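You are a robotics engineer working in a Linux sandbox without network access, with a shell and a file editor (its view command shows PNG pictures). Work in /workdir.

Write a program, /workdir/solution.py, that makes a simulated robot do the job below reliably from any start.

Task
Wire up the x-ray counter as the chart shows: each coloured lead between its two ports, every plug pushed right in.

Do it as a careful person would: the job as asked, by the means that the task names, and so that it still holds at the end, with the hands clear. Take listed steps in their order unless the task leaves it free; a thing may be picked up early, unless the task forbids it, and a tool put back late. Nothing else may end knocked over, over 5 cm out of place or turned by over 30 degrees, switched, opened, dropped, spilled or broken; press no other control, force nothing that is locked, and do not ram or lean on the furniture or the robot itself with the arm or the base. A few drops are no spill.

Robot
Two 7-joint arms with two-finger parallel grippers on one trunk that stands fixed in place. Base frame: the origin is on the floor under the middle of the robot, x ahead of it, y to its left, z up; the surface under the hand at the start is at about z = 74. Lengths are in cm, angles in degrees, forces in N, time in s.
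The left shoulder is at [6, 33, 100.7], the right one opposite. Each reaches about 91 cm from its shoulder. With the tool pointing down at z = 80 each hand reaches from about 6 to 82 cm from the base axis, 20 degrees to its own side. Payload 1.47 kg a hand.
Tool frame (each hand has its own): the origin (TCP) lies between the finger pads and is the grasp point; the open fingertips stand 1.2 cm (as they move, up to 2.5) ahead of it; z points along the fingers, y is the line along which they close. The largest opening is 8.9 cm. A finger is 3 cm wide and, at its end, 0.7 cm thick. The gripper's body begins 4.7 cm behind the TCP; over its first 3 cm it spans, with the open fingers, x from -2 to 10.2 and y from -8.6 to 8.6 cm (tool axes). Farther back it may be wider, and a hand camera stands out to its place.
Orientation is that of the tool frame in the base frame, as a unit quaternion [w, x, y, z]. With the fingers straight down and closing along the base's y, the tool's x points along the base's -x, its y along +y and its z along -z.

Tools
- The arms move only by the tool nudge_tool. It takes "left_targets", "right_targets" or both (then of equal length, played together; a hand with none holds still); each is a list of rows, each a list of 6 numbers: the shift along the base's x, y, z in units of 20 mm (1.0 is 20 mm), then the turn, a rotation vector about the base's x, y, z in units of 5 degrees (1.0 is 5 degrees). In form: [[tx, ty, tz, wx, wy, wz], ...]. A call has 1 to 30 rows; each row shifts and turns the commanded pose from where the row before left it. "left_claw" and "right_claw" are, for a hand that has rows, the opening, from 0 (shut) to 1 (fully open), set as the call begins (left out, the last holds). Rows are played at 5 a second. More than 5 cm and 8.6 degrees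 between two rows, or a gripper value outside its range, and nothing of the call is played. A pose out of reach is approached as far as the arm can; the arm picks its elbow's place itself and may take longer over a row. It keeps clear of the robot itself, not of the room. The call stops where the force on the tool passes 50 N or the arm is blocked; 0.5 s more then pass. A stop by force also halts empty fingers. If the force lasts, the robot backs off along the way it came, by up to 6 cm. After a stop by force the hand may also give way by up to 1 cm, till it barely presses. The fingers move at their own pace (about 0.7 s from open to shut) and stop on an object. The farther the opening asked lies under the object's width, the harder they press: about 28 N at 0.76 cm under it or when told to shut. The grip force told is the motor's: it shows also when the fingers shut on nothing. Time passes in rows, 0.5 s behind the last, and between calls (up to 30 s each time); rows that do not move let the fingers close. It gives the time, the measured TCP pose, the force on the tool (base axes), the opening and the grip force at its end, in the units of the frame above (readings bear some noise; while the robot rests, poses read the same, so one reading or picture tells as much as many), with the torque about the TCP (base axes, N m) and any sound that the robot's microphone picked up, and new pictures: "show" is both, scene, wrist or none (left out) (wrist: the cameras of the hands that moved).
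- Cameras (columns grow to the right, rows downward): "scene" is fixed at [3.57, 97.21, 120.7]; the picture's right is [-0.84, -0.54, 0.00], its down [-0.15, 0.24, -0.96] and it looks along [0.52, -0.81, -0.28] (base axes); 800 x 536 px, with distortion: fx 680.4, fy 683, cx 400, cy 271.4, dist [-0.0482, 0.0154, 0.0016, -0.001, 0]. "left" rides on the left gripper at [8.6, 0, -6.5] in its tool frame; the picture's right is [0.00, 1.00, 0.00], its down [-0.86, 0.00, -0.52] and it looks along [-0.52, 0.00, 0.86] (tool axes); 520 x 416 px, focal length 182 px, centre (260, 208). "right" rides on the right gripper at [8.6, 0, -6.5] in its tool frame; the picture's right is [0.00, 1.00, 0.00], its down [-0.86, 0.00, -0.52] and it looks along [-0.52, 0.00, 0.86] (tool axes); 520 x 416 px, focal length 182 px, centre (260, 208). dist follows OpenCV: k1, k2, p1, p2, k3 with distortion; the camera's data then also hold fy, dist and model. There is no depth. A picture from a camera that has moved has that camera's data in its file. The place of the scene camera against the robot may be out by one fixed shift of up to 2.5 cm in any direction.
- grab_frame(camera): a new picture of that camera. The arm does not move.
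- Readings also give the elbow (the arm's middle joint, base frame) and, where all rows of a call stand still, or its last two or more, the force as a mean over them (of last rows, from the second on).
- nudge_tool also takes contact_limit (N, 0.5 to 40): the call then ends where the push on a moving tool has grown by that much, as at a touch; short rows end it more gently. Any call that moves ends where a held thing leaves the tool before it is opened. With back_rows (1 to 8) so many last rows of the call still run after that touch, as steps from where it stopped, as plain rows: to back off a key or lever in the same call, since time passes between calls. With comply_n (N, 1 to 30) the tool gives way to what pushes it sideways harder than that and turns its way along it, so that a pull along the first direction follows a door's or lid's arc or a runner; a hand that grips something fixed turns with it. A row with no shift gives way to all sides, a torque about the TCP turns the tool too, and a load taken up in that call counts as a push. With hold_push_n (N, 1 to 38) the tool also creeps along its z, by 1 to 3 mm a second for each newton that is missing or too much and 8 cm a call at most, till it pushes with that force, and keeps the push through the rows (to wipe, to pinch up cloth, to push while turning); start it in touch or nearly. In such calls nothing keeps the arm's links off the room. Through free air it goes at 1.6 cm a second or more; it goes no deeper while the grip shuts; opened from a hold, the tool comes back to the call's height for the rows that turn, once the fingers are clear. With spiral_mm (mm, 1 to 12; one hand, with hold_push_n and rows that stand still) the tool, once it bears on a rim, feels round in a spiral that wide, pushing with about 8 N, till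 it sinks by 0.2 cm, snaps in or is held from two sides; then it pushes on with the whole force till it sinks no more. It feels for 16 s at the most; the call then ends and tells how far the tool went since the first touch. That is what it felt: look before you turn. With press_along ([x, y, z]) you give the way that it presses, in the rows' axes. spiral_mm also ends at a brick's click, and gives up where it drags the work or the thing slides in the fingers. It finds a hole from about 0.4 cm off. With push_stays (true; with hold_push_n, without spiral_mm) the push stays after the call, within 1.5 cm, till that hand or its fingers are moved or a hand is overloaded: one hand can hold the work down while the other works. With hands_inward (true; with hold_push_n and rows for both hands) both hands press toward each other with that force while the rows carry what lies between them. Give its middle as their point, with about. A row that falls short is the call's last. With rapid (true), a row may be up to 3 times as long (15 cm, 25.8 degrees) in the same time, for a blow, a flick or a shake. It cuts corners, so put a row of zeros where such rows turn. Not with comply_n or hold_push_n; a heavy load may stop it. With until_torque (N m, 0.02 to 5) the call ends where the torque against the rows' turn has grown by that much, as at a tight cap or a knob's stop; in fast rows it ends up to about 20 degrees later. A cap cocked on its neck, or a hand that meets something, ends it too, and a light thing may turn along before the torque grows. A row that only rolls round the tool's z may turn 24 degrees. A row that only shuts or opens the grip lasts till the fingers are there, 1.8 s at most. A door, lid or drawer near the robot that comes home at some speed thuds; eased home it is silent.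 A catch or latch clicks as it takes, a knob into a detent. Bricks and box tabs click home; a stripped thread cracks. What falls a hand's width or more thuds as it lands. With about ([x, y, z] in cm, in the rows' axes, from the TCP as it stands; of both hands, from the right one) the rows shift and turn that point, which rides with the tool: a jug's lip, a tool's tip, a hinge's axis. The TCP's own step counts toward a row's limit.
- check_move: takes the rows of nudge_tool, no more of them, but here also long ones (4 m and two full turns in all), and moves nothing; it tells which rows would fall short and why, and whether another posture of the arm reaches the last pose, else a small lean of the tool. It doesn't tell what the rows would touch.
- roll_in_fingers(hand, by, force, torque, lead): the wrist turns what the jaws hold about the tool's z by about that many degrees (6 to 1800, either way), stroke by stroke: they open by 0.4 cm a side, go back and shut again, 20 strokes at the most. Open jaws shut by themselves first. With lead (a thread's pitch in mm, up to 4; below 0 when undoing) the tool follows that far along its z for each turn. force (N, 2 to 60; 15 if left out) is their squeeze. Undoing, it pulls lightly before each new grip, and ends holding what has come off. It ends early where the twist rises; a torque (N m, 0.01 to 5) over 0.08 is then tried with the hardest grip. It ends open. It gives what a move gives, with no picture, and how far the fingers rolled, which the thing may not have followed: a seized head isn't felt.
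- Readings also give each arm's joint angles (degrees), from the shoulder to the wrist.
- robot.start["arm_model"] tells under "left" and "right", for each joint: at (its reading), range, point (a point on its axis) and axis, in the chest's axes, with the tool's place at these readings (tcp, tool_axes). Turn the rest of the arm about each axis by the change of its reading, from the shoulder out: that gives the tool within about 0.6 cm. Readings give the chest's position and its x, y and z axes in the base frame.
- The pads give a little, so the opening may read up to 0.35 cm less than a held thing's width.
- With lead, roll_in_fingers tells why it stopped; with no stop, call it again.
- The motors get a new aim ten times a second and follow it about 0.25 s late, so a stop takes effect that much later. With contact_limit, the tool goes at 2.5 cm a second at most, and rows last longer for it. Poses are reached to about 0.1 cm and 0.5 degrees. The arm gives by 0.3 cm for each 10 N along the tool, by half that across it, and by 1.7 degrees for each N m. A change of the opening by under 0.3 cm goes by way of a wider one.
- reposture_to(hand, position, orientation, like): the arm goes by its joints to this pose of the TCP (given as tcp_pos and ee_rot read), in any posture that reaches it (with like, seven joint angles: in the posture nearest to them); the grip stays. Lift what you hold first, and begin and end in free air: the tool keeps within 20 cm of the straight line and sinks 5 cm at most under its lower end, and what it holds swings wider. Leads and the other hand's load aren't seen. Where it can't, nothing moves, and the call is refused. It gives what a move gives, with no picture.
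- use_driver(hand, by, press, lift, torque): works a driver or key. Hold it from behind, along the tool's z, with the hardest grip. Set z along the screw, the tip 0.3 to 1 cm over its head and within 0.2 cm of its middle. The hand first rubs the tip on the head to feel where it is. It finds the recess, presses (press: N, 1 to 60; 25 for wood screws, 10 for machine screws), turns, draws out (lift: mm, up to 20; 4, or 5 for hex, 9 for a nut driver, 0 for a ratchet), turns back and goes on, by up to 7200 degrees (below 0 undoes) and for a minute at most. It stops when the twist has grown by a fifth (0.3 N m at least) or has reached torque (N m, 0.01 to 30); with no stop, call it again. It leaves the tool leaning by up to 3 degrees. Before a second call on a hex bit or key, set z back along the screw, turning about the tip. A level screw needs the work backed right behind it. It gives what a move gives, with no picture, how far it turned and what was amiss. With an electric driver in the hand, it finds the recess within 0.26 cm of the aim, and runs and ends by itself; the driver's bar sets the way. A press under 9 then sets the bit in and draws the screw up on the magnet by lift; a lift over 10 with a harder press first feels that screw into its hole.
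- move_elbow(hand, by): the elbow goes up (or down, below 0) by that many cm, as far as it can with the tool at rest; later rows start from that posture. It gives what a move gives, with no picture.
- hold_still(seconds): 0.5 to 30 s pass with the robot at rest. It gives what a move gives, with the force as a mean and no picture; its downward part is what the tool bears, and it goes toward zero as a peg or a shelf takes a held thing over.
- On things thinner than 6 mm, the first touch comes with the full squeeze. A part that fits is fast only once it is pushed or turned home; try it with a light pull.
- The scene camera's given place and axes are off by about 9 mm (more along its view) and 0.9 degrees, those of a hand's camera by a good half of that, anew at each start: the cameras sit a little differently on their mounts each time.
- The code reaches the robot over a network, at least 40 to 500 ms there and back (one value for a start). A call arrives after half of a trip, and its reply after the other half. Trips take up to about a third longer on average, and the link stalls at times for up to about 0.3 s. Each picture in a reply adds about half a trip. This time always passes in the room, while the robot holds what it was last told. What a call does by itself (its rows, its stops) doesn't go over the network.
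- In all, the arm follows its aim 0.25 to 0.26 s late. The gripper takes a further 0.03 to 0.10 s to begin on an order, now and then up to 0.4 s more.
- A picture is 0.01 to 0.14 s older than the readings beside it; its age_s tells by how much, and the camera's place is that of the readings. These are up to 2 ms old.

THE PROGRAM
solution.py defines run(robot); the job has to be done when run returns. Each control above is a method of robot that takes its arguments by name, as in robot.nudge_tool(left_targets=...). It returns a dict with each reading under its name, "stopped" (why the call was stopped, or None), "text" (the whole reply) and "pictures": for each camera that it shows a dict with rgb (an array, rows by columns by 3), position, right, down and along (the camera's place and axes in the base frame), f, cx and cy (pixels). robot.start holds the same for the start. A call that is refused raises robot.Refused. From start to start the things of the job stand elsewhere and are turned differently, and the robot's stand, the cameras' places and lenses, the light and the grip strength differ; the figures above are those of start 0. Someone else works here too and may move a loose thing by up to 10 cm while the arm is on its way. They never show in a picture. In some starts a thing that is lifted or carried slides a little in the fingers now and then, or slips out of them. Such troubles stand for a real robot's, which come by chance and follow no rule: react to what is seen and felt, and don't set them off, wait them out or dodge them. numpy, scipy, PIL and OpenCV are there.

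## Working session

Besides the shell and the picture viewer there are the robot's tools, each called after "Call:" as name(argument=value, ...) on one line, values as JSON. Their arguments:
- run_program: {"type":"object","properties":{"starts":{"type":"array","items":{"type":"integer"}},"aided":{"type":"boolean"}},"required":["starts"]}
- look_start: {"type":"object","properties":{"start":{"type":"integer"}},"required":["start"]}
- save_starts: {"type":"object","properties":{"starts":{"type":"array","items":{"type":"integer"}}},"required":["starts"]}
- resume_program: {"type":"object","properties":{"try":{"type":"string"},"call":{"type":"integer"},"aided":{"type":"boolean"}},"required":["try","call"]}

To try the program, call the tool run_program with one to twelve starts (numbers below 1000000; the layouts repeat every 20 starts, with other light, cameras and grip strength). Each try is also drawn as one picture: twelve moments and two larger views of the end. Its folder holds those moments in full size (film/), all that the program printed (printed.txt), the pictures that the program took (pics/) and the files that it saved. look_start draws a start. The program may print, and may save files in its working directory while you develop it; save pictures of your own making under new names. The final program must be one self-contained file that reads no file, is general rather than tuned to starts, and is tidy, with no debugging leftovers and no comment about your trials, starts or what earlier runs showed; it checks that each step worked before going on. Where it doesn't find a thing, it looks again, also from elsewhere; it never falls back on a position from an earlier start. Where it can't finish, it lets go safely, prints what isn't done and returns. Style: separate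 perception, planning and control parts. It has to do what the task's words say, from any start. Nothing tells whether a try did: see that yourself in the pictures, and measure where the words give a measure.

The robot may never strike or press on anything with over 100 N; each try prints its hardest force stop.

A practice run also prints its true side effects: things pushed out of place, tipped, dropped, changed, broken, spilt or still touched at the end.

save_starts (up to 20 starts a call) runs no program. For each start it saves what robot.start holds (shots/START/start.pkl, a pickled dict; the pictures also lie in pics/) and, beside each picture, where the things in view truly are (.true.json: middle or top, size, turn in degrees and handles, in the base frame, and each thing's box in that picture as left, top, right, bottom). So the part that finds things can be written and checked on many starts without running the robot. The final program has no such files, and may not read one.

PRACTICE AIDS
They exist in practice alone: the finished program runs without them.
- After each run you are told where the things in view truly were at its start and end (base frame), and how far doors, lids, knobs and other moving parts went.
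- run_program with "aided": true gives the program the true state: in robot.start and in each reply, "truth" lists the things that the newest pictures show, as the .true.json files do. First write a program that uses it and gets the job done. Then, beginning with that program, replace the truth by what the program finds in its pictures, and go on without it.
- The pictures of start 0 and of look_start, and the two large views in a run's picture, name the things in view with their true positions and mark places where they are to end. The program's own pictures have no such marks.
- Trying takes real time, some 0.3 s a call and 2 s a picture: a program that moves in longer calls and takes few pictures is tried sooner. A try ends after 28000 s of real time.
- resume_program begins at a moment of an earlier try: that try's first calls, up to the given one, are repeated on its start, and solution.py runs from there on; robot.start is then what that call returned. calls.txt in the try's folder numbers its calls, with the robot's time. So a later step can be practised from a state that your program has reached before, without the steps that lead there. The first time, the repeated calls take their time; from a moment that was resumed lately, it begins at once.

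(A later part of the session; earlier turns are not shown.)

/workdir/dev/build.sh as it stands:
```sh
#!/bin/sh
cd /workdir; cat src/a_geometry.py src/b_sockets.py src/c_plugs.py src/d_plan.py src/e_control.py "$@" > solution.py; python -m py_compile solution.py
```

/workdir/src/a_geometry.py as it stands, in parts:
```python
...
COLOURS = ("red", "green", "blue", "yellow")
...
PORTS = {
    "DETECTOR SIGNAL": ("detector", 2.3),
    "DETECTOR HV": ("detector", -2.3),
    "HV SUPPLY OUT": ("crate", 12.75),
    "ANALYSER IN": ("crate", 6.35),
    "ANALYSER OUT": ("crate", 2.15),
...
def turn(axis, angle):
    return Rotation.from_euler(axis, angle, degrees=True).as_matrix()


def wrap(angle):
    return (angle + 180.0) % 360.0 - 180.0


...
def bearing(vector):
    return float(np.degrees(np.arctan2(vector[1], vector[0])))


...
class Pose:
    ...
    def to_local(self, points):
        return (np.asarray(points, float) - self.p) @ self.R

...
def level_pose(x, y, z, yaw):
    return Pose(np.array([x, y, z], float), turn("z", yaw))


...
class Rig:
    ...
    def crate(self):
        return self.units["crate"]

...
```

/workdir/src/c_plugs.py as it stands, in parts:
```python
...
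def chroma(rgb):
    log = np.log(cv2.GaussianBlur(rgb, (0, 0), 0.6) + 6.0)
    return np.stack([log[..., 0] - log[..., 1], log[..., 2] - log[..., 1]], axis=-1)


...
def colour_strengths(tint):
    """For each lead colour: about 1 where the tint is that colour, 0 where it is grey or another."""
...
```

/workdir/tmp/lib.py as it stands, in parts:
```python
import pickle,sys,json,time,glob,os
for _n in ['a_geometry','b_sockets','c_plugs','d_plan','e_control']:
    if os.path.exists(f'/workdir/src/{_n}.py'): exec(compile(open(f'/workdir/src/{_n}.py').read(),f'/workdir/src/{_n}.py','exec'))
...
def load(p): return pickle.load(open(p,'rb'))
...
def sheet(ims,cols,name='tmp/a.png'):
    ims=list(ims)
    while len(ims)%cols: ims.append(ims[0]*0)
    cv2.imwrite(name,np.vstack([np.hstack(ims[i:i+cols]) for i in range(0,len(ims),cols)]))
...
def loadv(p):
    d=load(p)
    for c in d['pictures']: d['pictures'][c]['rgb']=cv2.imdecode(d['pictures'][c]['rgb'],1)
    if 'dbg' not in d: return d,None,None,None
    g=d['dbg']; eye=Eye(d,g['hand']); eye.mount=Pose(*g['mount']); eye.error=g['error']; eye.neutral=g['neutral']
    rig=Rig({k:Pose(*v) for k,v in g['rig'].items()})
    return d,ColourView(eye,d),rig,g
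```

```bash
cd /workdir; sed -n '60,78p;93,108p;126,141p;157,170p;205,226p;288,303p' runs/008_start9/log.txt | cut -c1-170
```

```text
   30 t  91.5 l n 5 p[-13.32  23.12   4.85] a[90.6 15.9  0.1] F[-0.2  0.3  0.1] w1.37 g20 ey31  PIC 030 
        truth-believed [0.02 0.06 0.01] tilt 90 believed pitch -0.0
   31 t  93.7 l n 5 p[-13.3   23.18  10.54] a[90.6 15.9  0.1] F[-0.2  0.  -0.2] w1.37 g21 ey32   
   32 t  99.0 l n23 p[-5.59  2.22  7.15] a[ 0.8 16.2 -0.3] F[-0.2 -0.1 -0.3] w1.37 g21 ey28  PIC 032 
        truth-believed [ 0.03 -0.01  0.  ] tilt 90 believed pitch 0.3
# refind_port ANALYSER OUT [54.02  4.45 79.79]
   33 t 100.6 l n 3 p[-4.24  2.09  7.32] a[ 0.7 15.9  0.1] F[ 0.6  0.1 -0.1] w1.37 g21 ey28   
   34 t 101.9 l n 3 p[-4.18  2.16  7.31] a[ 0.7 15.9  0.1] F[ 0.   0.1 -0.1] w1.37 g20 ey28   
   35 t 105.2 l n13 p[-2.54  2.13  7.05] a[ 0.4 14.5  0.6] F[-14.4   3.1   4.2] w1.37 g21 ey27 {'hold_push_n': 20}  ['heard: snap']
   36 t 106.9 l n 5 p[-2.56  2.17  7.04] a[ 0.4 15.2  0.1] F[-6.3  0.8 -0. ] w1.37 g21 ey28   
   37 t 108.8 l n 5 p[-2.57  2.18  7.07] a[ 0.5 15.4  0.1] F[-2.4  0.4 -1.8] w1.37 g22 ey28   
   38 t 109.8 l n 1 p[-2.57  2.18  7.07] a[ 0.5 15.4  0.1] F[-2.6  0.4 -1.7] w1.37 g21 ey28  PIC 038 
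        truth-believed [-0.04 -0.06  0.1 ] tilt 94 believed pitch -0.5
   39 t 111.3 l n 2 p[-2.43  2.12  7.28] a[ 0.5 15.8  0.3] F[-0.4  0.1 -0.5] w2.48 g0 ey28   
   40 t 113.4 l n 7 p[-3.46  2.22 10.26] a[ 0.5 15.8  0.3] F[-0.2 -0.2  0. ] w2.48 g0 ey28  PIC 040 
   41 t 116.6 l n11 p[-6.54 17.89 21.35] a[  0.7 -10.   -0.3] F[0.4 0.2 0.1] w2.48 g0 ey32  PIC 041 
# find_loose_plugs red (-9.84,55.06,-0.10) y88 p0.0 0.90; (-10.48,11.38,0.70) y-93 p0.0 0.89
# find_loose_plugs green (-17.26,40.26,0.70) y90 p0.0 0.89
# find_loose_plugs blue (-6.11,-16.80,0.70) y-89 p0.0 0.89; (-6.15,22.72,0.70) y90 p0.0 0.85
   48 t 137.4 l n 5 p[-6.33 20.1  10.47] a[91.1 15.8 -3. ] F[-0.2  0.1 -0.1] w1.41 g20 ey31   
   49 t 143.6 l n26 p[-5.78  6.31  7.34] a[ 0.6 16.   0. ] F[-0.   0.2 -0.2] w1.41 g21 ey30  PIC 049 
        truth-believed [0.07 0.05 0.01] tilt 90 believed pitch 0.2
# refind_port ANALYSER IN [53.92  8.58 79.79]
   50 t 145.1 l n 3 p[-4.15  6.33  7.13] a[ 0.6 16.   0. ] F[0.4 0.1 0.1] w1.41 g21 ey30   
   51 t 146.6 l n 3 p[-4.3   6.33  7.2 ] a[ 0.6 15.6 -0.3] F[-0.1 -0.  -0. ] w1.41 g21 ey30   
   52 t 149.9 l n13 p[-2.2   6.39  7.03] a[ 0.4 14.4  0.5] F[-13.2   3.2   3.8] w1.41 g21 ey30 {'hold_push_n': 20}  ['heard: snap']
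   53 t 151.7 l n 5 p[-2.21  6.42  7.03] a[ 0.4 14.9  0.1] F[-5.4  1.3 -0.7] w1.41 g21 ey30   
   54 t 153.4 l n 5 p[-2.2   6.43  7.12] a[ 0.5 15.1  0.1] F[-1.7  1.3 -4.1] w1.41 g21 ey30   
   55 t 154.3 l n 1 p[-2.2   6.43  7.13] a[ 0.5 15.1  0.1] F[-2.2  1.9 -3.9] w1.41 g21 ey30  PIC 055 
        truth-believed [-0.43 -0.04  0.14] tilt 90 believed pitch -0.8
   56 t 156.7 l n 2 p[-2.19  6.42  7.13] a[ 0.5 15.1  0.1] F[-0.1  0.3 -0.3] w2.47 g0 ey30   
   57 t 158.8 l n 7 p[-3.11  6.31 10.2 ] a[ 0.5 15.7 -0.1] F[0.  0.3 0.4] w2.47 g0 ey30  PIC 057 
   58 t 161.3 l n 8 p[-6.58 17.86 21.36] a[  0.8 -10.3   0.2] F[-0.7  0.5  0.2] w2.47 g0 ey31  PIC 058 
# find_loose_plugs red (-9.79,55.16,-0.10) y89 p0.0 0.89; (-10.42,11.45,0.70) y-92 p0.0 0.89
# find_loose_plugs green (-17.22,40.35,0.70) y91 p0.0 0.90
   67 t 184.6 r n 5 p[-17.13 -19.63  10.5 ] a[-89.4  15.6   0.1] F[-0.1 -0.1  0.1] w1.42 g21 ey-31   
   68 t 190.0 r n23 p[-5.62 -2.12  7.33] a[ 0.9 16.7 -0.1] F[ 0.   0.2 -0.1] w1.42 g21 ey-27  PIC 068 
        truth-believed [-0.07 -0.   -0.03] tilt 90 believed pitch 0.3
# refind_port AMPLIFIER IN [54.05  0.14 79.82]
   69 t 191.5 r n 3 p[-4.   -2.22  7.19] a[ 0.6 16.3  0.3] F[ 0.6 -0.1 -0.3] w1.42 g21 ey-27   
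   70 t 192.8 r n 3 p[-4.2  -2.12  7.28] a[ 0.8 15.9 -0.1] F[-0.   0.1  0.2] w1.42 g20 ey-27   
   71 t 196.1 r n13 p[-2.05 -2.11  7.02] a[ 0.8 14.8 -0.7] F[-13.   -4.5   3.7] w1.42 g21 ey-26 {'hold_push_n': 20}  ['heard: snap']
   72 t 197.8 r n 5 p[-2.06 -2.12  7.01] a[ 0.8 15.2 -0.6] F[-10.9  -3.8   2.2] w1.42 g20 ey-27   
   73 t 199.5 r n 5 p[-2.06 -2.12  7.09] a[ 0.8 15.6 -0.3] F[-2. -1. -4.] w1.42 g20 ey-27   
   74 t 200.4 r n 1 p[-2.06 -2.12  7.1 ] a[ 0.8 15.6 -0.3] F[-2.4 -1.4 -4.6] w1.42 g21 ey-27  PIC 074 
        truth-believed [-0.41 -0.04  0.12] tilt 90 believed pitch -0.7
   75 t 202.8 r n 2 p[-2.06 -2.1   7.14] a[ 0.8 15.5 -0.3] F[-1.1 -0.6 -0.1] w2.46 g0 ey-27   
   76 t 205.0 r n 7 p[-2.92 -2.09 10.3 ] a[ 0.7 15.9  0. ] F[-0.1 -0.1  0.1] w2.50 g0 ey-28  PIC 076 
   77 t 207.3 r n 7 p[-6.72  0.29 21.43] a[  0.8 -10.   -0. ] F[-0.6 -0.   0.7] w2.50 g0 ey-27  PIC 077 
# find_loose_plugs red (-10.38,11.49,0.70) y-93 p0.0 0.85
# find_loose_plugs green (-17.29,39.55,0.70) y91 p0.0 0.90
   84 t 227.9 r n 5 p[ -6.28 -13.61  10.47] a[-87.   16.2   5.1] F[-0.2 -0.1 -0.2] w1.39 g20 ey-29   
   85 t 233.3 r n23 p[-5.59 -6.28  7.35] a[ 0.6 15.7  0. ] F[ 0.2 -0.2  0.3] w1.34 g21 ey-30  PIC 085 
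        truth-believed [ 0.04 -0.05 -0.03] tilt 90 believed pitch -0.4
# refind_port AMPLIFIER OUT [54.14 -4.06 79.82]
   86 t 235.1 r n 4 p[-4.05 -6.36  7.32] a[ 0.8 16.4 -0.1] F[ 0.  -0.3  0.3] w1.34 g21 ey-30   
   87 t 238.4 r n13 p[-2.08 -6.31  7.14] a[ 0.9 15.2 -0.5] F[-13.5  -3.2   3.8] w1.40 g21 ey-30 {'hold_push_n': 20}  ['heard: snap']
   88 t 240.1 r n 5 p[-2.09 -6.32  7.14] a[ 1.  15.4 -0.6] F[-8.7 -2.   1.2] w1.40 g20 ey-30   
   89 t 241.8 r n 5 p[-2.11 -6.33  7.14] a[ 1.  15.9 -0.4] F[-2.8 -0.2 -0.5] w1.40 g21 ey-30   
   90 t 242.8 r n 1 p[-2.11 -6.33  7.14] a[ 1.  15.9 -0.4] F[-2.7  0.  -0.6] w1.40 g21 ey-30  PIC 090 
        truth-believed [-0.38 -0.04  0.08] tilt 94 believed pitch -0.3
   91 t 244.2 r n 2 p[-2.14 -6.35  7.26] a[ 1.  16.2 -0. ] F[-1.9  0.6 -0.4] w2.47 g0 ey-30   
   92 t 246.4 r n 7 p[-3.09 -6.25 10.27] a[ 1.  16.3 -0.1] F[0.1 0.  0.1] w2.47 g0 ey-30  PIC 092 
   93 t 248.7 r n 7 p[-6.6  -0.26 21.21] a[  0.6 -10.   -0.2] F[-0.2  0.3  0.3] w2.47 g0 ey-29  PIC 093 
# find_loose_plugs red (-10.41,11.56,0.70) y-93 p0.0 0.85
  108 t 291.5 r n 7 p[ -4.54 -12.11   3.06] a[-19.6  16.    8.1] F[-0.  0. -0.] w1.99 g0 ey-32 {'contact_limit': 4.0}  
  109 t 292.8 r n 2 p[ -4.54 -12.11   3.06] a[-19.6  16.    8.1] F[ 0.2 -0.  -0. ] w1.41 g21 ey-32   
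  110 t 294.7 r n 6 p[ -4.61 -12.35   5.13] a[-20.2  15.8   7.8] F[ 0.4 -0.1  0. ] w1.41 g21 ey-32  PIC 110 
        truth-believed [-0.02  0.07  0.02] tilt 89 believed pitch -0.2
  111 t 296.9 r n 5 p[ -4.66 -12.34  10.49] a[-20.2  15.8   7.8] F[ 0.2 -0.1  0.4] w1.41 g20 ey-32   
  112 t 299.9 r n11 p[ -4.48 -10.6    7.45] a[ 0.9 16.1  0.3] F[ 0.3 -0.3 -0.4] w1.41 g21 ey-32  PIC 112 
        truth-believed [-0.02 -0.05  0.02] tilt 90 believed pitch 0.1
# refind_port COUNTER IN [54.27 -8.39 79.82]
  113 t 301.7 r n 4 p[ -2.77 -10.74   7.41] a[ 0.9 16.1 -0.5] F[ 0.1 -0.1 -0.4] w1.41 g21 ey-32   
  114 t 303.0 r n 3 p[ -3.08 -10.61   7.41] a[ 0.9 15.8 -0.1] F[-0.1 -0.  -0.3] w1.41 g21 ey-32   
  115 t 306.3 r n13 p[ -2.12 -10.58   7.43] a[ 0.9 15.1 -0.3] F[-16.4  -4.3   7.7] w1.41 g21 ey-32 {'hold_push_n': 20}  
  116 t 309.0 r n10 p[ -2.09 -10.57   7.43] a[ 1.  14.8 -0.5] F[-25.7  -6.9  11.8] w1.41 g21 ey-32 {'hold_push_n': 26}  
  117 t 310.7 r n 5 p[ -2.14 -10.58   7.4 ] a[ 0.8 15.8  0.1] F[-0.7  0.2 -2.3] w1.41 g21 ey-33   
  118 t 311.7 r n 1 p[ -2.14 -10.58   7.41] a[ 0.8 15.8  0.1] F[-0.4 -0.  -2.8] w1.41 g21 ey-33  PIC 118 
        truth-believed [-0.02 -0.05 -0.04] tilt 90 believed pitch -0.3
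  119 t 313.1 r n 2 p[ -2.13 -10.49   7.56] a[ 0.8 15.9  0.1] F[-2.3  0.4  0.1] w2.49 g0 ey-32   
  120 t 314.3 r n 2 p[ -2.12 -10.49   7.56] a[ 0.8 15.9  0.1] F[-2.9  0.8  1.3] w2.49 g0 ey-32   
  121 t 316.0 r n 4 p[ -2.16 -10.61  10.44] a[ 0.8 15.8  0.1] F[-0.2  0.1 -0.1] w2.49 g0 ey-33   
  122 t 318.9 r n10 p[-6.46 -0.03 21.26] a[ 0.7 -9.8  0.1] F[-0.  -0.6  0.1] w2.49 g0 ey-30  PIC 122 
# find_loose_plugs red (-10.49,11.55,0.70) y-93 p0.0 0.85
# find_loose_plugs green (-17.21,39.58,0.70) y90 p0.0 0.87
# find_loose_plugs yellow (0.53,-12.04,0.70) y-10 p0.0 0.81
  153 t 399.7 l n 6 p[-10.66  47.46  10.64] a[82.9 15.9 -0.1] F[-0.1 -0.3  0.2] w1.39 g21 ey33   
  154 t 404.9 l n22 p[-7.46 27.7   7.37] a[ 0.9 15.8 -0.2] F[ 0.3 -0.4 -0.4] w1.39 g21 ey33  PIC 154 
        truth-believed [0.03 0.04 0.07] tilt 85 believed pitch -0.0
# refind_port DETECTOR HV [53.77 30.   79.79]
  155 t 406.4 l n 3 p[-6.01 27.72  7.33] a[ 0.9 16.   0.1] F[ 0.7  0.4 -0.1] w1.39 g21 ey33   
  156 t 410.9 l n19 p[-2.34 27.75  7.11] a[ 0.8 14.7  0.2] F[-12.    0.3   3.3] w1.39 g21 ey32 {'hold_push_n': 20}  ['heard: snap']
  157 t 412.6 l n 5 p[-2.34 27.76  7.12] a[ 0.8 15.1  0.1] F[-5.2  0.7 -0.5] w1.39 g21 ey32   
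  158 t 414.3 l n 5 p[-2.35 27.76  7.13] a[ 0.9 15.4  0.1] F[-2.6  0.3 -2.8] w1.39 g22 ey33   
  159 t 415.3 l n 1 p[-2.35 27.76  7.14] a[ 0.9 15.4  0.1] F[-2.7  0.3 -2.7] w1.39 g21 ey33  PIC 159 
        truth-believed [-0.16  0.    0.21] tilt 91 believed pitch -0.4
  160 t 416.8 l n 2 p[-2.21 27.72  7.35] a[ 0.9 16.1 -0. ] F[-0.5  0.3 -0.8] w2.48 g0 ey33   
  161 t 419.0 l n 7 p[-3.15 27.71 10.33] a[ 0.9 16.1 -0. ] F[-0.1  0.1  0.1] w2.48 g0 ey33  PIC 161 
  162 t 421.3 l n 7 p[-6.58 18.03 21.33] a[  0.6 -10.2  -0.1] F[-0.4 -0.   0.6] w2.48 g0 ey32  PIC 162 
# find_loose_plugs red (-3.99,10.32,0.70) y3 p0.0 0.88
# find_loose_plugs green (-17.15,39.53,0.70) y91 p0.0 0.89
# find_loose_plugs blue (2.19,-11.13,0.70) y2 p0.0 0.74
```

```bash
cd /workdir; cat > tmp/v2.py <<'EOF'
exec(open('/workdir/tmp/lib.py').read())
for s in (3,9):
    fs=sorted(glob.glob(f'runs/008_start{s}/v*.pkl'))
    last={}
    for f in fs:
        d=load(f)
        for t in d.get('truth',[]):
            if 'plug' in t['name'] or 'lead' in t['name']: continue
            c=np.array(t.get('centre',t.get('top')))
            if t['name'] in last and np.abs(c-last[t['name']]).max()>0.015: print(s,f[-8:-4],t['name'],c-last[t['name']], t.get('turn'))
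            last[t['name']]=c
    print(list(last))
print(d['truth'][:3])
EOF
python tmp/v2.py | cut -c1-700
```

```text
3 v159 point detector [0.2 0.  0. ] None
3 v159 module crate [0.1 0.  0. ] None
['module crate', 'counter board', 'point detector', 'wiring chart', 'teal t-shirt', 'laundry basket', 'red t-shirt']
9 v038 module crate [0.1 0.  0. ] None
9 v055 point detector [0.1 0.  0. ] None
9 v090 counter board [0.1 0.  0. ] None
['module crate', 'counter board', 'point detector', 'teal t-shirt', 'wiring chart', 'laundry basket', 'red t-shirt']
[{'name': 'red lead', 'centre': [40.3, 22.3, 76.5], 'corners': [[36.2, 17.4, 75.1], [46.1, 12.3, 75.5], [49.9, 29.9, 79.8], [38.7, 28.2, 76.4]], 'top_z': 79.8}, {'name': 'red plug', 'centre': [53.2, 30.0, 79.8], 'size': [1.4, 1.4, 7.0], 'yaw': -89.0, 'tilt': 90, 'foot_top_z': [78.8, 80.8]}, {'name': 'red plug', 'centre': [49.4, 12.6, 75.5], 'size': [1.4, 1.4, 7.0], 'yaw': -84.0, 'tilt': 90, 'foot_top_z': [74.6, 76.4]}]
```

```bash
cd /workdir; cat > tmp/v3.py <<'EOF'
exec(open('/workdir/tmp/lib.py').read())
ims=[]
for s in (2,4,13,18):
    d=load(f'runs/007_start{s}/chart.pkl'); print([ (c,np.asarray(p['rgb']).shape) for c,p in d['pictures'].items()])
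    ims.append(cv2.resize(np.asarray(d['pictures']['left']['rgb'])[:,:,2::-1],None,fx=2,fy=2,interpolation=cv2.INTER_CUBIC))
sheet(ims,2)
for s in range(20):
    T=json.load(open(sorted(glob.glob(f'shots/{s}/pics/*scene.true.json'))[0]))
    T=T if isinstance(T,list) else T.get('things',T)
    D={t['name']:t for t in T}
    c=D['wiring chart']; b=D['module crate']
    print(s,c.get('centre'),c.get('size'),c.get('yaw'),c.get('tilt'),'| crate',b.get('centre'),b.get('yaw'))
EOF
python tmp/v3.py
```

```text
[('left', (416, 520, 3))]
[('left', (416, 520, 3))]
[('left', (416, 520, 3))]
[('left', (416, 520, 3))]Traceback (most recent call last):
  File "/workdir/tmp/v3.py", line 11, in <module>
    c=D['wiring chart']; b=D['module crate']
      ~^^^^^^^^^^^^^^^^
KeyError: 'wiring chart'
```

View /workdir/tmp/a.png

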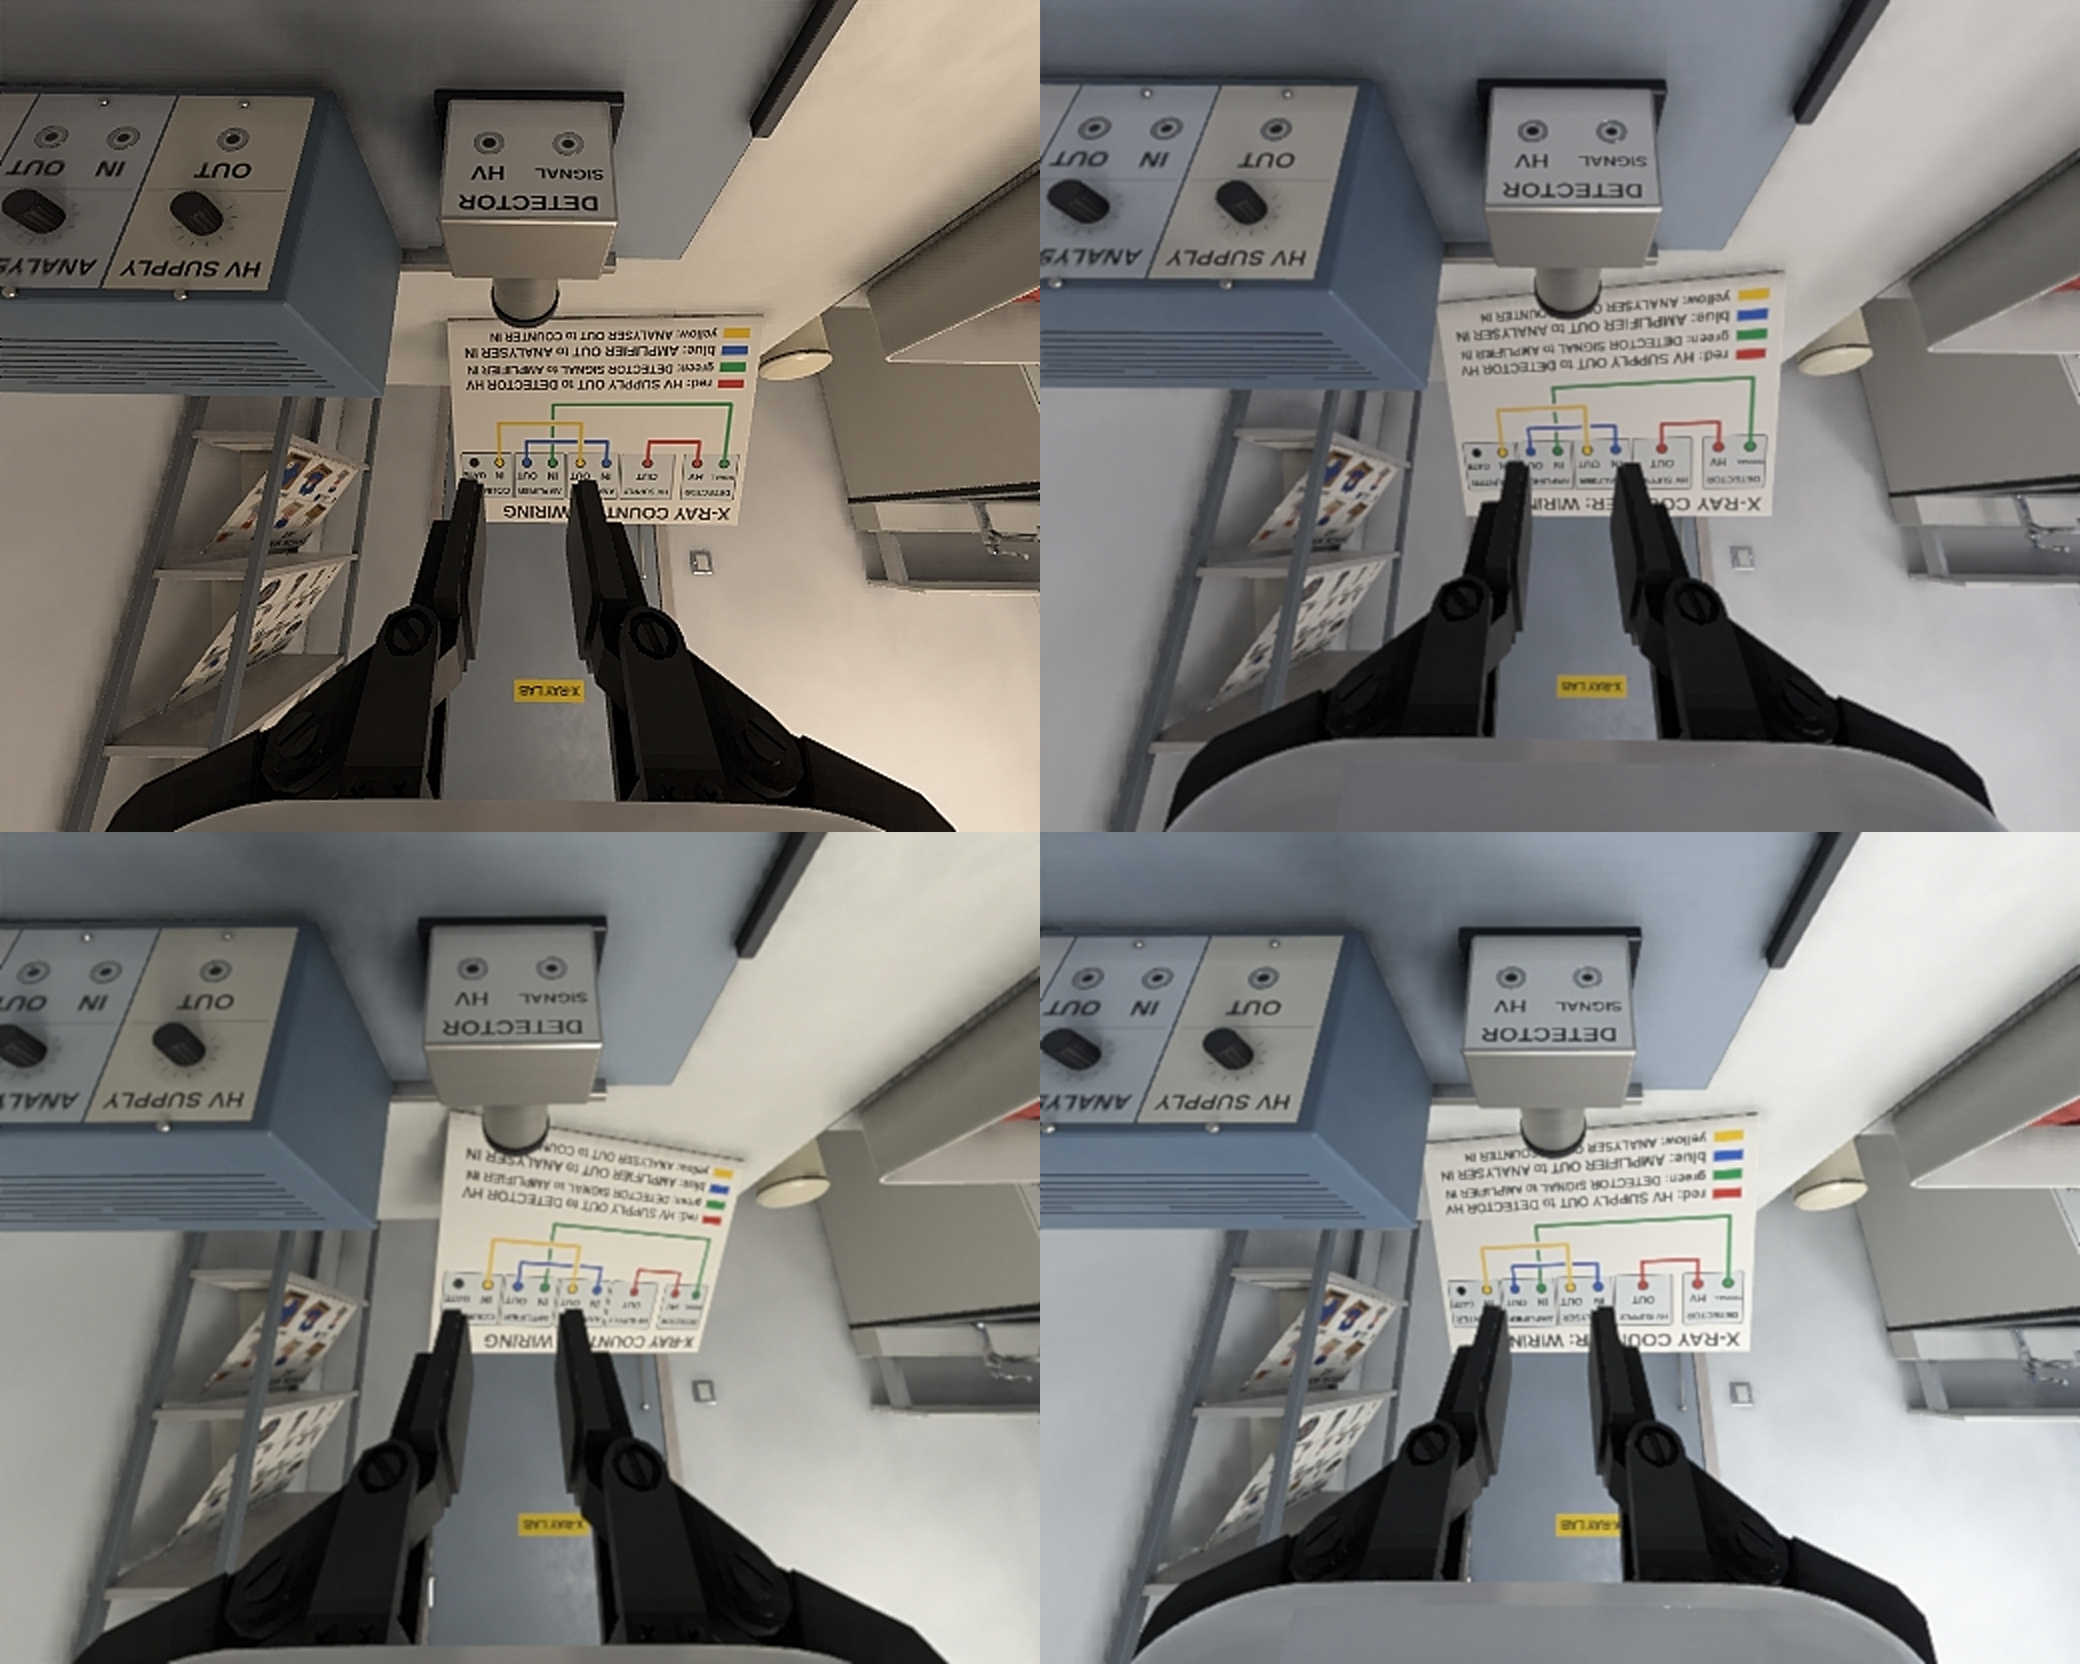

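```bash
cd /workdir; cat > tmp/v3.py <<'EOF'
exec(open('/workdir/tmp/lib.py').read())
for s in range(20):
    D={}
    for f in glob.glob(f'shots/{s}/pics/*.true.json'):
        T=json.load(open(f)); T=T if isinstance(T,list) else T.get('things',T)
        D.update({t['name']:t for t in T})
    c=D.get('wiring chart'); b=D['module crate']
    if c:
        yaw=wrap(b['yaw']+90) if abs(wrap(b['yaw']+90))<45 else wrap(b['yaw'])
        print(s,level_pose(*b['centre'][:2],74.8,yaw).to_local(c['centre'])+[7,0,0],c.get('size'),c.get('yaw'),c.get('tilt'),'| crate',b.get('centre'),b.get('yaw'))
    else: print(s,list(D))
print(c)
EOF
python tmp/v3.py
```

```text
0 ['red lead', 'red plug', 'green lead', 'green plug', 'blue lead', 'blue plug', 'yellow lead', 'yellow plug', 'module crate', 'point detector', 'counter board']
1 ['red lead', 'red plug', 'green lead', 'green plug', 'blue lead', 'blue plug', 'yellow lead', 'yellow plug', 'point detector', 'module crate', 'counter board']
2 ['red lead', 'red plug', 'green lead', 'green plug', 'blue lead', 'blue plug', 'yellow lead', 'yellow plug', 'point detector', 'module crate', 'counter board']
3 ['red lead', 'red plug', 'green lead', 'green plug', 'blue lead', 'blue plug', 'yellow lead', 'yellow plug', 'module crate', 'counter board', 'point detector']
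4 ['red lead', 'red plug', 'green lead', 'green plug', 'blue lead', 'blue plug', 'yellow lead', 'yellow plug', 'point detector', 'counter board', 'module crate']
5 ['red lead', 'red plug', 'green lead', 'green plug', 'blue lead', 'blue plug', 'yellow lead', 'yellow plug', 'point detector', 'counter board', 'module crate']
6 ['red lead', 'red plug', 'green lead', 'green plug', 'blue lead', 'blue plug', 'yellow lead', 'yellow plug', 'module crate', 'point detector', 'counter board']
7 ['red lead', 'red plug', 'green lead', 'green plug', 'blue lead', 'blue plug', 'yellow lead', 'yellow plug', 'module crate', 'point detector', 'counter board']
8 ['red lead', 'red plug', 'green lead', 'green plug', 'blue lead', 'blue plug', 'yellow lead', 'yellow plug', 'module crate', 'point detector']
9 ['red lead', 'red plug', 'green lead', 'green plug', 'blue lead', 'blue plug', 'yellow lead', 'yellow plug', 'module crate']
10 ['red lead', 'red plug', 'green lead', 'green plug', 'blue lead', 'blue plug', 'yellow lead', 'yellow plug', 'module crate', 'point detector', 'counter board']
11 ['red lead', 'red plug', 'green lead', 'green plug', 'blue lead', 'blue plug', 'yellow lead', 'yellow plug', 'module crate', 'point detector', 'counter board']
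12 ['red lead', 'red plug', 'green lead', 'green plug', 'blue lead', 'blue plug', 'yellow lead', 'yellow plug', 'module crate', 'counter board', 'point detector']
13 ['red lead', 'red plug', 'green lead', 'green plug', 'blue lead', 'blue plug', 'yellow lead', 'yellow plug', 'point detector', 'module crate', 'counter board']
14 ['red lead', 'red plug', 'green lead', 'green plug', 'blue lead', 'blue plug', 'yellow lead', 'yellow plug', 'module crate', 'point detector', 'counter board']
15 ['red lead', 'red plug', 'green lead', 'green plug', 'blue lead', 'blue plug', 'yellow lead', 'yellow plug', 'module crate', 'point detector', 'counter board']
16 ['red lead', 'red plug', 'green lead', 'green plug', 'blue lead', 'blue plug', 'yellow lead', 'yellow plug', 'module crate', 'counter board']
17 ['red lead', 'red plug', 'green lead', 'green plug', 'blue lead', 'blue plug', 'yellow lead', 'yellow plug', 'module crate', 'point detector', 'counter board']
18 ['red lead', 'red plug', 'green lead', 'green plug', 'blue lead', 'blue plug', 'yellow lead', 'yellow plug', 'point detector', 'module crate', 'counter board']
19 ['red lead', 'red plug', 'green lead', 'green plug', 'blue lead', 'blue plug', 'yellow lead', 'yellow plug', 'module crate', 'counter board', 'point detector']
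None
```

```bash
cd /workdir; cat > tmp/v3.py <<'EOF'
exec(open('/workdir/tmp/lib.py').read())
for s in (3,9):
    for f in sorted(glob.glob(f'runs/008_start{s}/v*.pkl'))[:12]:
        d,v,rig,g=loadv(f)
        c=[t for t in d['truth'] if t['name']=='wiring chart']
    for f in sorted(glob.glob(f'runs/008_start{s}/v*.pkl')):
        c=[t for t in load(f)['truth'] if t['name']=='wiring chart']
        if c: print(s,f,c[0],rig.crate.to_local(c[0]['centre']),rig.crate.yaw);break
ims=[]
for s in range(20):
    d=load(f'shots/{s}/start.pkl'); im=np.asarray(d['pictures']['scene']['rgb'])[:,:,2::-1]
    ims.append(cv2.resize(im,None,fx=.5,fy=.5,interpolation=cv2.INTER_AREA))
sheet(ims,4)
EOF
python tmp/v3.py
```

```text
3 runs/008_start3/v012.pkl {'name': 'wiring chart', 'centre': [78.2, 34.5, 87.3], 'size': [42.0, 19.3, 26.5], 'yaw': -92.0, 'tilt': 0, 'foot_top_z': [74.0, 100.5]} [28.71 41.56 12.51] -0.0649970545951369
9 runs/008_start9/v014.pkl {'name': 'wiring chart', 'centre': [84.6, 49.0, 87.3], 'size': [42.0, 19.3, 26.5], 'yaw': -97.0, 'tilt': 0, 'foot_top_z': [74.0, 100.5]} [31.14 46.41 12.51] 0.6278849249809741
```

View /workdir/tmp/a.png

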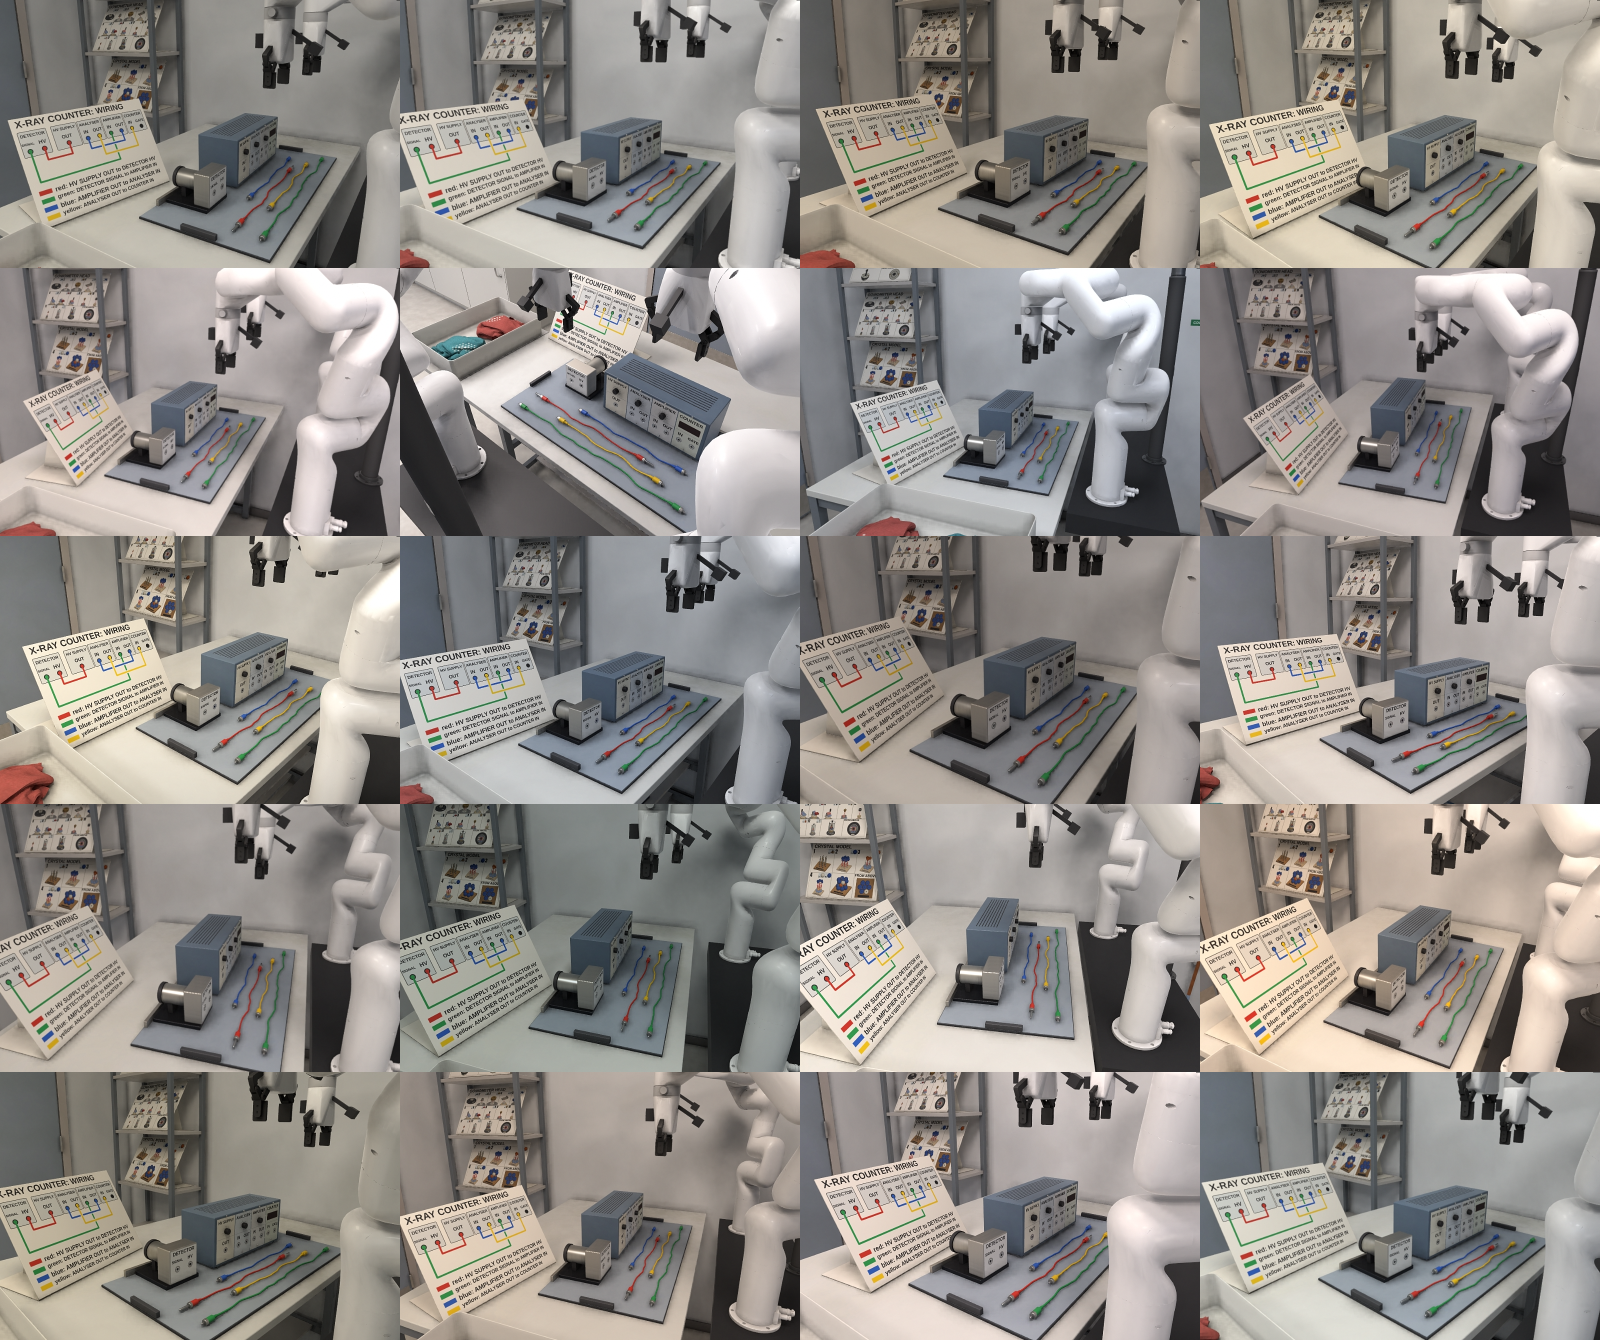

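```bash
cd /workdir; cat > src/c2_chart.py <<'EOF'


# ----------------------------------------------------------------------------------------------
# Perception: the chart
# ----------------------------------------------------------------------------------------------

# The chart draws the ports as a row of dots, each in its lead's colour. Their places along the row:
CHART_DOTS = np.array([0.0, 0.108, 0.304, 0.468, 0.572, 0.68, 0.788, 0.896, 1.0])


def coloured_dots(rgb, radius):
    """Pixels and colours of the round spots of about this radius that stand on light paper."""
    darkest = np.log(rgb.min(axis=2) + 15.0)
    xx, yy, xy = (ndimage.gaussian_filter(darkest, 0.7 * radius, order) for order in ((0, 2), (2, 0), (1, 1)))
    roundness = (0.7 * radius) ** 2 * ((xx + yy) / 2 - np.hypot((xx - yy) / 2, xy))
    rows, columns = np.nonzero((roundness == ndimage.maximum_filter(roundness, int(2 * radius) + 1))
                               & (roundness > 0.04))
    paper = ndimage.maximum_filter(cv2.GaussianBlur(rgb, (0, 0), 1.5), (int(6 * radius),) * 2 + (1,))
    strengths = colour_strengths(chroma(rgb)[rows, columns] - chroma(paper)[rows, columns])
    strengths = np.array([strengths[colour] for colour in COLOURS])
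    coloured = strengths.max(axis=0) > 0.3
    return np.c_[columns, rows][coloured].astype(float), strengths.argmax(axis=0)[coloured]


def spacing_miss(seen, drawn):
    """How far the places seen along a row are from the drawn ones, allowing for perspective."""
    drawn = (drawn - drawn[0]) / (drawn[-1] - drawn[0])
    slant = np.linspace(0.55, 1.8, 60)[:, None]
    return np.abs(slant * drawn / (1.0 + (slant - 1.0) * drawn) - seen).max(axis=1).min()


def read_chart(rgb):
    """The two ports of each lead, the left one first; None if the picture does not show them."""
    best = (0.012, None)
    for radius in (2.0, 2.8, 4.0, 5.5):
        pixels, colours = coloured_dots(np.asarray(rgb, np.float32)[:, :, :3], radius)
        for first, last in itertools.permutations(pixels, 2):
            length = np.linalg.norm(last - first)
            if not 25 * radius < length < 90 * radius:
                continue
            along, across = ((pixels - first) @ turn("z", bearing(last - first))[:2, :2]).T
            row = np.nonzero((np.abs(across) < 1.0 + 0.4 * radius) & (along > -1) & (along < length + 1))[0]
            row = row[np.argsort(along[row])]
            if sorted(colours[row]) != sorted(2 * list(range(len(COLOURS)))):
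                continue
            for used in itertools.combinations(range(len(PORTS)), len(row)):
                miss = spacing_miss(along[row] / length, CHART_DOTS[list(used)])
                if miss < best[0]:
                    ports = np.array(list(PORTS))[list(used)]
                    best = (miss, {colour: ports[colours[row] == k].tolist() for k, colour in enumerate(COLOURS)})
    return best[1]
EOF
sed -i "s/'c_plugs','d_plan'/'c_plugs','c2_chart','d_plan'/" tmp/lib.py
sed -i 's#src/c_plugs.py src/d_plan.py#src/c_plugs.py src/c2_chart.py src/d_plan.py#' dev/build.sh
cat > tmp/t_chart.py <<'EOF'
exec(open('/workdir/tmp/lib.py').read())
W={"red": ["DETECTOR HV", "HV SUPPLY OUT"], "green": ["DETECTOR SIGNAL", "AMPLIFIER IN"], "blue": ["ANALYSER IN", "AMPLIFIER OUT"], "yellow": ["ANALYSER OUT", "COUNTER IN"]}
def t(name,rgb):
    t0=time.time(); r=read_chart(rgb); print(name,'-' if r is None else ('ok' if r==W else r),round(time.time()-t0,1),end=' | ',flush=True)
for s in (2,4,13,18): t(f'chart{s}',load(f'runs/007_start{s}/chart.pkl')['pictures']['left']['rgb'])
print()
for s in range(20):
    d=load(f'shots/{s}/start.pkl')
    for c in ('scene','left'): t(f'{c}{s}',d['pictures'][c]['rgb'])
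print()
for s in (2,4,13,18):
    for i in range(4): t(f'left{s}.{i}',load(f'runs/007_start{s}/left{i}.pkl')['pictures']['left']['rgb'])
EOF
python tmp/t_chart.py
```

```text
chart2 ok 0.5 | chart4 ok 0.5 | chart13 ok 0.4 | chart18 ok 0.5 | 
scene0 ok 1.6 | left0 - 0.5 | scene1 ok 1.3 | left1 - 0.6 | scene2 ok 1.7 | left2 - 0.8 | scene3 ok 1.8 | left3 - 0.9 | scene4 ok 1.5 | left4 - 0.6 | scene5 - 1.5 | left5 - 0.7 | scene6 ok 1.8 | left6 - 0.7 | scene7 ok 1.2 | left7 - 0.5 | scene8 ok 1.7 | left8 - 1.0 | scene9 ok 2.0 | left9 - 0.9 | scene10 ok 2.1 | left10 - 1.1 | scene11 ok 2.4 | left11 - 0.7 | scene12 ok 2.1 | left12 - 0.8 | scene13 ok 3.0 | left13 - 0.8 | scene14 ok 2.3 | left14 - 0.9 | scene15 ok 2.0 | left15 - 1.0 | scene16 ok 2.6 | left16 - 0.7 | scene17 ok 2.4 | left17 - 0.9 | scene18 ok 2.1 | left18 - 1.0 | scene19 ok 2.0 | left19 - 0.8 | 
left2.0 - 0.9 | left2.1 ok 0.7 | left2.2 - 0.6 | left2.3 - 1.3 | left4.0 - 0.9 | left4.1 - 0.8 | left4.2 - 0.7 | left4.3 - 0.9 | left13.0 - 0.8 | left13.1 ok 0.7 | left13.2 - 0.6 | left13.3 - 0.9 | left18.0 - 1.0 | left18.1 - 0.8 | left18.2 - 0.7 | left18.3 - 0.9 | 
```

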